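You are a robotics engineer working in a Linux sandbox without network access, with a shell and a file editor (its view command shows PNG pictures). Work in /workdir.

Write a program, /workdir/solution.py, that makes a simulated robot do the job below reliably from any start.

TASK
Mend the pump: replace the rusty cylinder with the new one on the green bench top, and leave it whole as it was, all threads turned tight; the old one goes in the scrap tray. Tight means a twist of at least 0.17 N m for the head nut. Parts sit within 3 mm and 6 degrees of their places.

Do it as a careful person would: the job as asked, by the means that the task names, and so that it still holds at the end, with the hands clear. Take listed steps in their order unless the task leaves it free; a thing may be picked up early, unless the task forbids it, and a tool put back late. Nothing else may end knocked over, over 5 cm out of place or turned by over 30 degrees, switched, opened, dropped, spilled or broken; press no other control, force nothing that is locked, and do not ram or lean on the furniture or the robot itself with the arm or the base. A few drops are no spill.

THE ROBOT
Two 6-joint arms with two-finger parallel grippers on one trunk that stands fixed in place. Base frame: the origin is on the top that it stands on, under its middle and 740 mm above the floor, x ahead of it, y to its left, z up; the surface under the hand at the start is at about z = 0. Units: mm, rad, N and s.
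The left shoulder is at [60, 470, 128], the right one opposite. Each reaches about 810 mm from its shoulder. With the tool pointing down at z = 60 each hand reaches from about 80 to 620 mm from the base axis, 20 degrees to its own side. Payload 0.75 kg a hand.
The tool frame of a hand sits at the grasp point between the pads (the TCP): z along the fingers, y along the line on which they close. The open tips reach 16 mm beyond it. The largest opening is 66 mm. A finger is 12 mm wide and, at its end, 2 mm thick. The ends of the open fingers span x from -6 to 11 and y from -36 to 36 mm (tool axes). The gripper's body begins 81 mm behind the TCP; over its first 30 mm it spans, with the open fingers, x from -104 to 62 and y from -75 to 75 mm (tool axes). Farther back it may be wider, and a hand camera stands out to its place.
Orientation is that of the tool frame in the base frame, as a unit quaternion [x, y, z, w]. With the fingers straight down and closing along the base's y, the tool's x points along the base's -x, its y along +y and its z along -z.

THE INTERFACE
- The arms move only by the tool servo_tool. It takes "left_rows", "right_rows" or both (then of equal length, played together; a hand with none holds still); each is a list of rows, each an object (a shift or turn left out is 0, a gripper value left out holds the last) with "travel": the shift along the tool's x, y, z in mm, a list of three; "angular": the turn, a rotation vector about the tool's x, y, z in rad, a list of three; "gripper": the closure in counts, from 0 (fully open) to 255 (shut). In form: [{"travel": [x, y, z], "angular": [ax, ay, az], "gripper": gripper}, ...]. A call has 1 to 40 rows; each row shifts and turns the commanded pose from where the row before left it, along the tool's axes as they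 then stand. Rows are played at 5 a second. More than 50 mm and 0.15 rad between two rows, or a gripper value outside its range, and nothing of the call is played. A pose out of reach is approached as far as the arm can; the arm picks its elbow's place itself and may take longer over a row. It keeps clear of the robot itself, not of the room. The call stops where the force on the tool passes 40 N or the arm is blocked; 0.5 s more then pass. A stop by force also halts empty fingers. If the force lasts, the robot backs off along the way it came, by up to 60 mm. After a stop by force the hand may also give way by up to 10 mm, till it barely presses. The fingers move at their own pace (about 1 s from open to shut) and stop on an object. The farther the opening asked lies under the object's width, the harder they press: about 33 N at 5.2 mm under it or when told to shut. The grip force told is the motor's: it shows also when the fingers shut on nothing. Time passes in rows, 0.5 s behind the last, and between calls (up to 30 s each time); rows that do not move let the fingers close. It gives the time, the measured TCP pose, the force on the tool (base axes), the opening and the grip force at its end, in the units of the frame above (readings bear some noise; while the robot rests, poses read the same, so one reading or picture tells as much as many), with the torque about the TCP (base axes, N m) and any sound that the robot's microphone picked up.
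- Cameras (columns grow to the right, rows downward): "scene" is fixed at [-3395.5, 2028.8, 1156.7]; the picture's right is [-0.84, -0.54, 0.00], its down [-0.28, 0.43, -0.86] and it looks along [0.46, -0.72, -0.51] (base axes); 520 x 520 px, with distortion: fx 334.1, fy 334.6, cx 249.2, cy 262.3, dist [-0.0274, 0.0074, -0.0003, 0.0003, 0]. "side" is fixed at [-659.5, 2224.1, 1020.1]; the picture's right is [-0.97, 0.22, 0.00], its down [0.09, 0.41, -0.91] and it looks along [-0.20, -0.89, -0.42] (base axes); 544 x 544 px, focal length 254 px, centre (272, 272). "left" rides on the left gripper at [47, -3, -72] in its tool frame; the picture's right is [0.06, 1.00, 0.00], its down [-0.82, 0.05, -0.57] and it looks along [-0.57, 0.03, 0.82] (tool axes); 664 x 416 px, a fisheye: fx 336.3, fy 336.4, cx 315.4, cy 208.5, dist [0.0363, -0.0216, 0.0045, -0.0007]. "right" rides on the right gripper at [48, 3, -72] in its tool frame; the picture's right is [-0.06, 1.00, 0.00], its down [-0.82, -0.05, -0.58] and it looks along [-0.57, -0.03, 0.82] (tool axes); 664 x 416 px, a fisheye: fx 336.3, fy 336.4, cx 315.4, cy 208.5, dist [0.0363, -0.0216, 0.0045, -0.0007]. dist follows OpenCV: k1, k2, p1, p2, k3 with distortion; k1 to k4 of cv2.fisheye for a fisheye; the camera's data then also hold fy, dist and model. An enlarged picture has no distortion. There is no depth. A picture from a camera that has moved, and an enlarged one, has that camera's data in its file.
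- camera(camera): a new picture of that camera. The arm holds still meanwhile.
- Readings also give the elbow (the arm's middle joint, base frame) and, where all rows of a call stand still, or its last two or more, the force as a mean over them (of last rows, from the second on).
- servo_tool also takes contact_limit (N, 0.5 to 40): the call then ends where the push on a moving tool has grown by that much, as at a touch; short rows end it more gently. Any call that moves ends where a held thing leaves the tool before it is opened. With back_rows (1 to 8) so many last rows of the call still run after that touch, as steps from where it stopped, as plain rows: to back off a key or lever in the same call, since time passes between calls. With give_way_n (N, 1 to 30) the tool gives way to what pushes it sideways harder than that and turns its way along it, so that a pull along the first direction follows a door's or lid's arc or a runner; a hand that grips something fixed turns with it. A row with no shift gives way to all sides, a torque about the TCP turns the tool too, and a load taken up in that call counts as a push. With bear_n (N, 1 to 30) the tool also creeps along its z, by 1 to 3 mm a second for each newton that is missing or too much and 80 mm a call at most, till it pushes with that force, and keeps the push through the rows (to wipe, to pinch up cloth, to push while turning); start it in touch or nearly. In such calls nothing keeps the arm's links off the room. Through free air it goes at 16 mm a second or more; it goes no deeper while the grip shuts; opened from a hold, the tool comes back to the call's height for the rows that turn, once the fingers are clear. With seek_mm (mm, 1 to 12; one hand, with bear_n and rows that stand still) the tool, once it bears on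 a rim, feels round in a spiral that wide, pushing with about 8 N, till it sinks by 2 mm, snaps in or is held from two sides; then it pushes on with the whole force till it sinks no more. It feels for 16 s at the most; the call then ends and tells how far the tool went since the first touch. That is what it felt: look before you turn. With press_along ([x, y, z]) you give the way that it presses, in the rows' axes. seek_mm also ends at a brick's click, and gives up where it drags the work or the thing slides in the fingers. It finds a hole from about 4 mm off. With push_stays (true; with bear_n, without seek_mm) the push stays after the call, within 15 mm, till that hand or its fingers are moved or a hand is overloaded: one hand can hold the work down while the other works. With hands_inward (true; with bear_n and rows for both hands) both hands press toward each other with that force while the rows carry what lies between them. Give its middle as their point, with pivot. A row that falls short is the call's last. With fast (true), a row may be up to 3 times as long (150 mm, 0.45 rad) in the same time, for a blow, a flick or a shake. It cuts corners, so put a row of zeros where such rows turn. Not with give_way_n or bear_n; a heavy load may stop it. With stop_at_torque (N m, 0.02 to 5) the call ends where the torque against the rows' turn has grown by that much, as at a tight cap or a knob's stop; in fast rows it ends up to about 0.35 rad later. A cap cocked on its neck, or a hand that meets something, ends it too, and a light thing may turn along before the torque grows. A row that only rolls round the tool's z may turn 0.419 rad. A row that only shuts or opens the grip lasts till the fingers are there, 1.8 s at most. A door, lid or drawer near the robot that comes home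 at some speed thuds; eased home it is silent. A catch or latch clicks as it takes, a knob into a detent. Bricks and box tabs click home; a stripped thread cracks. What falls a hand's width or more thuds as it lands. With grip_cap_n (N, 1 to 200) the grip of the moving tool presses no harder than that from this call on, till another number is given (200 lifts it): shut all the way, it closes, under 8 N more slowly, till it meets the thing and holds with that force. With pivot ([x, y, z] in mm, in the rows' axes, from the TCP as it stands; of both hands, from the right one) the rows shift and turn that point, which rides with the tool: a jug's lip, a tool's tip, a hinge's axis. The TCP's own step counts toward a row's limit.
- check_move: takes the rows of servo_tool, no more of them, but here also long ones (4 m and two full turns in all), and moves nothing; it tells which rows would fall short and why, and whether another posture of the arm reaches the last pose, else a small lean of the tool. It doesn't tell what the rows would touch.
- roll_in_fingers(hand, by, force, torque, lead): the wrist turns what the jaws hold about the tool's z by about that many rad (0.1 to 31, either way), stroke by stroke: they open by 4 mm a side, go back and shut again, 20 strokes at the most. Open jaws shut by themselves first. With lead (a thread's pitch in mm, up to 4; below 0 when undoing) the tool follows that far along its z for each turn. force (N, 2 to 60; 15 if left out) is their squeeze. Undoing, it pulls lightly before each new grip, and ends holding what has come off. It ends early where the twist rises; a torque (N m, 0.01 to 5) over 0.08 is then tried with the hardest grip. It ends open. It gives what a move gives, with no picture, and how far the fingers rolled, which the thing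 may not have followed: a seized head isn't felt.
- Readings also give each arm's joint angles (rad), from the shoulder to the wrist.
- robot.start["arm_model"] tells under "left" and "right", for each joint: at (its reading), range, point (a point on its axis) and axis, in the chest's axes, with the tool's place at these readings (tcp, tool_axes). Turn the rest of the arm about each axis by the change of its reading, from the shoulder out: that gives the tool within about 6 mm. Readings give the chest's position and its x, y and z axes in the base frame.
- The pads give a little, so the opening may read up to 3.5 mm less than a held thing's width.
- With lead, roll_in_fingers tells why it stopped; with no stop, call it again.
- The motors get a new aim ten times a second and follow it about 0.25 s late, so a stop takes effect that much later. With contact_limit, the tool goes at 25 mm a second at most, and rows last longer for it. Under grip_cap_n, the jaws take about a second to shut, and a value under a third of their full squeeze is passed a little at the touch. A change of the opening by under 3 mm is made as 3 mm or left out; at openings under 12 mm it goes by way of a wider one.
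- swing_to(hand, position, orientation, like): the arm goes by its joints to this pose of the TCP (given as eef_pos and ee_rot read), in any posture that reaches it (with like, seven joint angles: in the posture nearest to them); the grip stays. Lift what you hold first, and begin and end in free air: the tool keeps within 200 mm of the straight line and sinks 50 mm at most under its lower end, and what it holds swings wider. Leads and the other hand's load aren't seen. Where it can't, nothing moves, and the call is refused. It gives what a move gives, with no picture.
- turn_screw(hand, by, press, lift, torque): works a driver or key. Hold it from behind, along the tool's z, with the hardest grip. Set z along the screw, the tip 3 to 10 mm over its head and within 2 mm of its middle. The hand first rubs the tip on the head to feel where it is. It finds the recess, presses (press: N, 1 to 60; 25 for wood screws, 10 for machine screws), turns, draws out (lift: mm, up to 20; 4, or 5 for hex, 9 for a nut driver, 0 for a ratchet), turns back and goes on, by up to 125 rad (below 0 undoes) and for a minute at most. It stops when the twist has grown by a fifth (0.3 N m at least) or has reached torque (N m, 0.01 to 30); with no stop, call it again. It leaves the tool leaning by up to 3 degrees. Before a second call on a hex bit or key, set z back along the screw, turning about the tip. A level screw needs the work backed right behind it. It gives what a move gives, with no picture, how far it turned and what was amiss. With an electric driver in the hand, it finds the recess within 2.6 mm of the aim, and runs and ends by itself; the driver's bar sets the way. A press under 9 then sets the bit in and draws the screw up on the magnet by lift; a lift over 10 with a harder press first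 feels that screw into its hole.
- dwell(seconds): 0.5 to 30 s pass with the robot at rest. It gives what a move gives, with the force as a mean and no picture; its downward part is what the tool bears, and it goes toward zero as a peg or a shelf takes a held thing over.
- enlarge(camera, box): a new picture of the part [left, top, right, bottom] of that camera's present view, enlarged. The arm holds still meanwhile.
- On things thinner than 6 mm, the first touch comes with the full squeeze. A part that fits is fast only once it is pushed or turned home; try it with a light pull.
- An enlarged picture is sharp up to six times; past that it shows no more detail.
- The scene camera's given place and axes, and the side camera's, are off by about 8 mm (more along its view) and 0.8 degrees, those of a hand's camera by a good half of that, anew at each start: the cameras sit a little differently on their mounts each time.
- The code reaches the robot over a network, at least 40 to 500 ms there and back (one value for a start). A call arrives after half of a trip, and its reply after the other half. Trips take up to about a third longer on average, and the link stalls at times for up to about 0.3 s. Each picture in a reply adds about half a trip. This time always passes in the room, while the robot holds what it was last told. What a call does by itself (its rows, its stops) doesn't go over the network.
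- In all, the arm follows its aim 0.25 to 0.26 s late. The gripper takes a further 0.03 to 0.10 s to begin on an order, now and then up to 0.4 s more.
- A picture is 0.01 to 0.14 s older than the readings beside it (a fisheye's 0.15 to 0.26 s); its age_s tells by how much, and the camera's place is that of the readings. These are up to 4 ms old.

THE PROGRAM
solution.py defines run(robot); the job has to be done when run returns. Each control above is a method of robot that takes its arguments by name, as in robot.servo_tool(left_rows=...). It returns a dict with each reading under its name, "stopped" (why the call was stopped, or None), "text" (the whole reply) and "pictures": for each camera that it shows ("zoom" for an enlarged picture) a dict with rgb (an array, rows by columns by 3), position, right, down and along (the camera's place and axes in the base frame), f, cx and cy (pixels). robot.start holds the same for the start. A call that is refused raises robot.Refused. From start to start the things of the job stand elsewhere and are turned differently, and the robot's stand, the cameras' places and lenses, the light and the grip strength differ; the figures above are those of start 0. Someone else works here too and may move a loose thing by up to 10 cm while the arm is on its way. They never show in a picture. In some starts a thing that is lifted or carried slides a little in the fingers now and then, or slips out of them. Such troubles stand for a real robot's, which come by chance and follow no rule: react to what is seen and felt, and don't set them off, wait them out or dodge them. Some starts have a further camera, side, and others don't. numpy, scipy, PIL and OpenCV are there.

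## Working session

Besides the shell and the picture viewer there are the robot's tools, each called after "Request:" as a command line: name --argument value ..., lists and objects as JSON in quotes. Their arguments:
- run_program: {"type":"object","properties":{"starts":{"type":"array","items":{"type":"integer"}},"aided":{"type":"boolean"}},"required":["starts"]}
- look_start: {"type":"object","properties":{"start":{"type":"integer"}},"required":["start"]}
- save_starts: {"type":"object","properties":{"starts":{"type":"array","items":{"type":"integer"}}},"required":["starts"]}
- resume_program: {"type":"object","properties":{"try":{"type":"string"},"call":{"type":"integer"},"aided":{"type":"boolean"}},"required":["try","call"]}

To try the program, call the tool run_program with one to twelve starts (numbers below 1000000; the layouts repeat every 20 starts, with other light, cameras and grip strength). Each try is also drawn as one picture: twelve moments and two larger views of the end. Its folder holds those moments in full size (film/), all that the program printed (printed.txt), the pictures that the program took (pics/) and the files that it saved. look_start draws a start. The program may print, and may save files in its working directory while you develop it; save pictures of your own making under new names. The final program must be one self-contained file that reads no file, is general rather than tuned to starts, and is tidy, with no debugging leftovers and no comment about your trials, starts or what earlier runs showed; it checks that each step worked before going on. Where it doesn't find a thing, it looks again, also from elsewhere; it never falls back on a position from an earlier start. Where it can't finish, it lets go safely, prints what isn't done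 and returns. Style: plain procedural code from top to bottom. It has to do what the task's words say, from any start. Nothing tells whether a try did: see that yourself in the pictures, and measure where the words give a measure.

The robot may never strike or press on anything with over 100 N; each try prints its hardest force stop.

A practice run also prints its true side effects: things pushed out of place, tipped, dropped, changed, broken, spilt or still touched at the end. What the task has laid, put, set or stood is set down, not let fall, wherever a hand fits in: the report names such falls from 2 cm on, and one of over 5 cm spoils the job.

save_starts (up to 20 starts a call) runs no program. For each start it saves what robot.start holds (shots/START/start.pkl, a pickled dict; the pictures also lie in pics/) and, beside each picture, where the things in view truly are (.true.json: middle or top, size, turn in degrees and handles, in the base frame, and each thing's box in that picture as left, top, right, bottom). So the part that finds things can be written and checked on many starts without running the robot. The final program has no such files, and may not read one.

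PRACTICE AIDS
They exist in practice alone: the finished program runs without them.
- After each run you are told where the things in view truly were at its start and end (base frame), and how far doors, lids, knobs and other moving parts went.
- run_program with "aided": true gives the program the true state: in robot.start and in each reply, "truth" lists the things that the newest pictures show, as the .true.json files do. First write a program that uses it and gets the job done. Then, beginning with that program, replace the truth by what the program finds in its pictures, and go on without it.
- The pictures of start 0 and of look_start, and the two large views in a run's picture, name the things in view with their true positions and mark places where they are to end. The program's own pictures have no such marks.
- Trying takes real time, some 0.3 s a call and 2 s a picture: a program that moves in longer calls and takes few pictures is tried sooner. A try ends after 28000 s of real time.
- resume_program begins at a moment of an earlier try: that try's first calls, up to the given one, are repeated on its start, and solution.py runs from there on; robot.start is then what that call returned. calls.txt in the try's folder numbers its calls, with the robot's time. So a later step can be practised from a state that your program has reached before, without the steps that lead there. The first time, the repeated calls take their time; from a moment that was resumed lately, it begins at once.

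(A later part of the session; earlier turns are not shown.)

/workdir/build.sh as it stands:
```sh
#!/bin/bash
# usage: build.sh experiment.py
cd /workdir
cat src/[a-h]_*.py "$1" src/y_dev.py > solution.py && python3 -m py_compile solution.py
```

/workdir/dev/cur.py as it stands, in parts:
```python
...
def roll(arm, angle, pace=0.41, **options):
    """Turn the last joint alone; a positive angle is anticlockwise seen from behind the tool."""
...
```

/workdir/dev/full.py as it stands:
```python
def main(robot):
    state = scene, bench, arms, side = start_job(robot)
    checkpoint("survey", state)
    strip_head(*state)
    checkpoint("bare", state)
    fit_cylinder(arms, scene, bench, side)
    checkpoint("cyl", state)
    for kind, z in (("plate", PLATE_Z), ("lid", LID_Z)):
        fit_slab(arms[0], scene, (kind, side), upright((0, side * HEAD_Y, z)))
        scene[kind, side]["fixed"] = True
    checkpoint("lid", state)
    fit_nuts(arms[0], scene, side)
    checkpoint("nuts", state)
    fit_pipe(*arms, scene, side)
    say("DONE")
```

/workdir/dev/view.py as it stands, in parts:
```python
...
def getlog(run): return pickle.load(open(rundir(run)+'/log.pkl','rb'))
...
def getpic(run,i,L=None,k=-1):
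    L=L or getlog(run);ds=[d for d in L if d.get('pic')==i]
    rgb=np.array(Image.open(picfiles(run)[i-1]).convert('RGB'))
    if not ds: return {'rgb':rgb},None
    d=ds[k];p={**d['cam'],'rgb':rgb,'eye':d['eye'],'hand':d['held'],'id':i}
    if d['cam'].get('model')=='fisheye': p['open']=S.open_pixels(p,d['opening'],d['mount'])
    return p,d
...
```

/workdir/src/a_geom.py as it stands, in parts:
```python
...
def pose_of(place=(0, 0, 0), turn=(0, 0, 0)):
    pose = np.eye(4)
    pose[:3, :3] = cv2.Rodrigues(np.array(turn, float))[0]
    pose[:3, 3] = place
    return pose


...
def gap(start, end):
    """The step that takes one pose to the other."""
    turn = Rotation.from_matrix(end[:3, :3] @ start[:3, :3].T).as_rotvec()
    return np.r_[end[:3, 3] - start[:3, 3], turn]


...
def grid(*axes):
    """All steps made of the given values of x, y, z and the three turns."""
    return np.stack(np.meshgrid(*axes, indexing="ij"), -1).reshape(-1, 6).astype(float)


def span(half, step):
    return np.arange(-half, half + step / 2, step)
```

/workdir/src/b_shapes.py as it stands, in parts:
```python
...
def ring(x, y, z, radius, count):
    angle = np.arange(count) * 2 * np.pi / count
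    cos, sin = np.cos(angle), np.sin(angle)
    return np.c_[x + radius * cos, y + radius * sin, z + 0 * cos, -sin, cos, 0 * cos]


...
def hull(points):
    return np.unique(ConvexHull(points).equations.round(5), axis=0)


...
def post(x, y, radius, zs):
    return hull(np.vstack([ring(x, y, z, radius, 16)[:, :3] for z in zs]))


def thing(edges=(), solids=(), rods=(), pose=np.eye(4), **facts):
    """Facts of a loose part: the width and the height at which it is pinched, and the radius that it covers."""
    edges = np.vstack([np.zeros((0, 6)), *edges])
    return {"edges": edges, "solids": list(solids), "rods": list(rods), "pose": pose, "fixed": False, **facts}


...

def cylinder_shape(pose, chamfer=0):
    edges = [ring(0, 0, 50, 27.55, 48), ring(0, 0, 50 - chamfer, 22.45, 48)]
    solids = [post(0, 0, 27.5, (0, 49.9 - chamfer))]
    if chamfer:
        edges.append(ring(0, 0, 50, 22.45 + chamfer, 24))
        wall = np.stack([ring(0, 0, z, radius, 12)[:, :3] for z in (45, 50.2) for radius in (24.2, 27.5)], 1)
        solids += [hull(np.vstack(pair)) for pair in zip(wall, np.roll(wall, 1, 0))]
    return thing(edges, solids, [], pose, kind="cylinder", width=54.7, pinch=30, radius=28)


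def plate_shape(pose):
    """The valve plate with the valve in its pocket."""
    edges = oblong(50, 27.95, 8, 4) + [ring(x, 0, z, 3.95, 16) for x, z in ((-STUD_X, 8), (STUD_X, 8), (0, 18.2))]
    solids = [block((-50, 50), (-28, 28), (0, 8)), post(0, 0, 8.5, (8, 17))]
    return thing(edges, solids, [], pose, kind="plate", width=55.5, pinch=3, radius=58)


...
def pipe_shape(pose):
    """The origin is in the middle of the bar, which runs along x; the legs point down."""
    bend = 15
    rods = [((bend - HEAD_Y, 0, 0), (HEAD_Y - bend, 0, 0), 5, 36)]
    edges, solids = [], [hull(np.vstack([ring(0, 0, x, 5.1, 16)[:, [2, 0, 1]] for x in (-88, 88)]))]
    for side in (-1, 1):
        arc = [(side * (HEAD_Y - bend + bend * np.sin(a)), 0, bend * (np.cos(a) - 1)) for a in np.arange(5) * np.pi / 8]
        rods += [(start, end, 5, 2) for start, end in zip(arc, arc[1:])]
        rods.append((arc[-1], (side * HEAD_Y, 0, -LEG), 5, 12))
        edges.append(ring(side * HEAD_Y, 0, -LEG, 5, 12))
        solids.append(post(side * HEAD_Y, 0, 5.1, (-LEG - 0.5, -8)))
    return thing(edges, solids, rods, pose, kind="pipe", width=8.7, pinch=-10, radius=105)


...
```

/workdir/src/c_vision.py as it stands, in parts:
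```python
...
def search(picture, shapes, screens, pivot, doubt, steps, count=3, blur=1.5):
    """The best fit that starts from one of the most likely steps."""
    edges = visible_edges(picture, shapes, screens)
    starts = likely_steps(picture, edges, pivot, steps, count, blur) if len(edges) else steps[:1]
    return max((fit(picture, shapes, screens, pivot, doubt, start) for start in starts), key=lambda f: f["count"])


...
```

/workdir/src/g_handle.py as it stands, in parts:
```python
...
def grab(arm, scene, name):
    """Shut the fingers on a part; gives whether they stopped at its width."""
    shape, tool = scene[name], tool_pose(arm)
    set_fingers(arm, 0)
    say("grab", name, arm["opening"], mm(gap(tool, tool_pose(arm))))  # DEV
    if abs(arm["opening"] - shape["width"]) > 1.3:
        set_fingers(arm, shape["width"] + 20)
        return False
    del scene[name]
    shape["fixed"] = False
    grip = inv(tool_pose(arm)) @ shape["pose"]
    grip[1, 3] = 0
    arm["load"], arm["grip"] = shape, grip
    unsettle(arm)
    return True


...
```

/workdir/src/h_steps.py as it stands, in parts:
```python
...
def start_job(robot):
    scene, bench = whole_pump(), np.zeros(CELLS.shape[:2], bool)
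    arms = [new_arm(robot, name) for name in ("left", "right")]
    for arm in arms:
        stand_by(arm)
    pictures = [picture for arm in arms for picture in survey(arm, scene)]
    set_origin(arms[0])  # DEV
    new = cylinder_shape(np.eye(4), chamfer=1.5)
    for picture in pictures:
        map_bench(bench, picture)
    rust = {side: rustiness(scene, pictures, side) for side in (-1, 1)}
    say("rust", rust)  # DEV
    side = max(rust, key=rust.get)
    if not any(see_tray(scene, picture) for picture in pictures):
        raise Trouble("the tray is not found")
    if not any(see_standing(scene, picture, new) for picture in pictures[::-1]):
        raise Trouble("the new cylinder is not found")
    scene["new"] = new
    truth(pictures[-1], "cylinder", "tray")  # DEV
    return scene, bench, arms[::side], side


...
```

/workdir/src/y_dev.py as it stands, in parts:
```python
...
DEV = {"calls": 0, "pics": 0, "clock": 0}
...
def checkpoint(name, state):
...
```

```bash
cd /workdir && cat > dev/c2.py <<'EOF'
from view import *
for run in ('017_start22','017_start24','017_start25'):
  L=getlog(run)
  for i in (42,43,44,45,46):
    p,d=getpic(run,i,L)
    old=(d['extra'] or [d['scene'].get('old') or d['scene']['cylinder',1]])[0]
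    out=[]
    for ch,n in ((0,2),(1.5,3),(1.5,2)):
        sh=S.cylinder_shape(old['pose'],ch); sh['edges']=sh['edges'][:96] if n==2 else sh['edges']
        scr=[v for v in d['scene'].values() if not(v.get('kind') in('cylinder','tray') and np.allclose(v['pose'],old['pose']))]+[d['held'][0],sh]
        f=S.search(p,[sh],scr,sh['pose']@S.pose_of((0,0,30)),[3,3,3,.02,.02,.02],S.grid(S.span(5,1),S.span(5,1),S.span(4,1),0,0,0),5)
        out.append(f"{f['share']:.2f} {f['count']} {S.gap(sh['pose'],f['motion']@sh['pose'])[:3].round(1)}")
    print(run,i,' | '.join(out))
EOF
cd dev && python3 c2.py; grep -rh "check_move" ../runs/*/calls.txt | head -3; python3 view.py 017_start22 a.png 3 0.75 47-55
```

```text
017_start22 42 0.91 87 [ 0.5  0.  -0.5] | 0.93 112 [-0.  -0.2  0.4] | 0.98 94 [-0.  -0.1  0.3]
017_start22 43 0.67 64 [ 0.7 -0.  -0.1] | 0.94 113 [-0.2 -0.1  0.6] | 0.99 95 [-0.2 -0.1  0.5]
017_start22 44 0.58 56 [-0.  0.  0.] | 0.91 109 [ 0.1 -0.1  1.4] | 0.96 92 [ 0.  -0.   1.3]
017_start22 45 0.54 52 [-0.9 -1.3  0.6] | 0.88 106 [-0.2 -0.2  1.3] | 0.94 90 [-0.1 -0.2  1.3]
017_start22 46 0.81 78 [-0.7 -0.8  0.4] | 0.96 115 [-0.2 -0.3  1. ] | 0.98 94 [-0.1 -0.3  1. ]
017_start24 42 0.94 90 [ 0.2 -0.  -0.5] | 0.91 109 [-0.3 -0.2  0.4] | 0.95 91 [-0.2 -0.2  0.3]
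017_start24 43 0.67 63 [ 0.9  0.1 -0.1] | 0.92 108 [-0.1 -0.1  0.6] | 0.97 91 [-0.1 -0.   0.5]
017_start24 44 0.59 57 [ 1.1  0.  -0.3] | 0.88 105 [ 1.3 -0.1  0.9] | 0.95 91 [ 1.3 -0.   0.9]
017_start24 45 0.60 58 [-0. -0. -0.] | 0.91 109 [ 0.7 -1.2  1. ] | 0.98 94 [ 0.6 -1.1  1. ]
017_start24 46 0.78 75 [ 0.3 -0.5 -0.2] | 0.92 110 [-0.3  0.2  0.7] | 0.95 91 [-0.3  0.3  0.7]
017_start25 42 0.91 87 [ 0.2  0.1 -0.6] | 0.88 106 [-0.4  0.1  0.5] | 0.97 93 [-0.3  0.2  0.4]
017_start25 43 0.71 68 [ 0.5 -0.1 -0. ] | 0.92 110 [-0.3 -0.   0.5] | 0.97 93 [-0.3 -0.   0.5]
017_start25 44 0.55 53 [ 0.8 -0.2  0.7] | 0.83 100 [ 0.4 -0.   1. ] | 0.93 89 [ 0.4 -0.   1. ]
017_start25 45 0.53 51 [1.4 0.9 0.3] | 0.87 104 [0.5 0.2 0.9] | 0.93 89 [0.4 0.2 0.9]
017_start25 46 0.80 77 [-0.5  0.2  0.1] | 0.84 101 [0.1 0.2 1. ] | 0.88 84 [-0.  -0.2  1.2]
```

View /workdir/v/a.png

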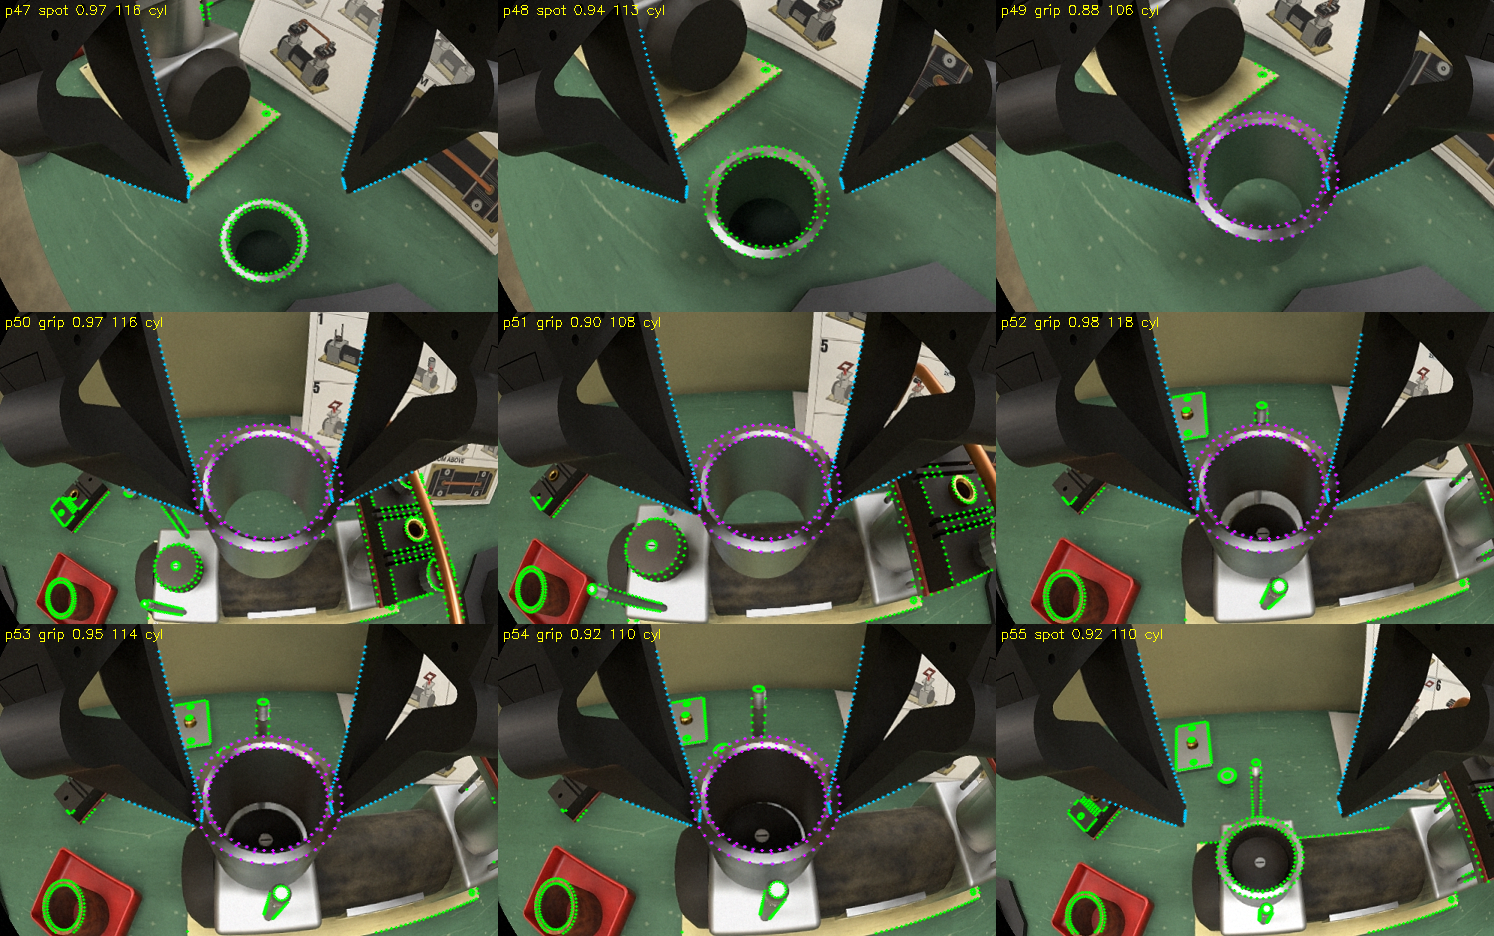

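```bash
cd /workdir && python3 - <<'EOF'
p='src/b_shapes.py'; s=open(p).read()
a=s.index('def cylinder_shape'); b=s.index('def plate_shape')
s=s[:a]+'''def cylinder_shape(pose):
    edges = [ring(0, 0, 50, 27.55, 48), ring(0, 0, 50, 23.95, 24), ring(0, 0, 48.5, 22.45, 48)]
    wall = np.stack([ring(0, 0, z, radius, 12)[:, :3] for z in (45, 50.2) for radius in (24.2, 27.5)], 1)
    solids = [post(0, 0, 27.5, (0, 48.4)), *(hull(np.vstack(pair)) for pair in zip(wall, np.roll(wall, 1, 0)))]
    return thing(edges, solids, [], pose, kind="cylinder", width=54.6, pinch=30, radius=28)


'''+s[b:]
s=s.replace('width=8.7','width=7.7')
open(p,'w').write(s)
p='src/h_steps.py'; s=open(p).read()
s=s.replace('np.eye(4), chamfer=1.5','np.eye(4)')
open(p,'w').write(s)
p='src/g_handle.py'; s=open(p).read()
s=s.replace('''abs(arm["opening"] - shape["width"]) > 1.3''','''abs(arm["opening"] - shape["width"]) > (1.3 if shape["kind"] == "lid" else 2.8)''')
open(p,'w').write(s)
p='dev/full.py'; s=open(p).read()
s=s.replace('''    checkpoint("survey", state)
''','''    checkpoint("survey", state)
    r = robot.robot.check_move(right_rows=[{"travel": [0, 0, 100]}, {"travel": [200, 0, 150]}, {"travel": [-900, 0, 0]}])
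    print({k: v for k, v in r.items() if k != "truth"})
    print(robot.robot.check_move(right_rows=[{"travel": [0, 0, 100]}])["text"][:300])
    DEV["calls"] += 2
''')
open(p,'w').write(s)
EOF
./build.sh dev/full.py
```

```text
(no output)
```

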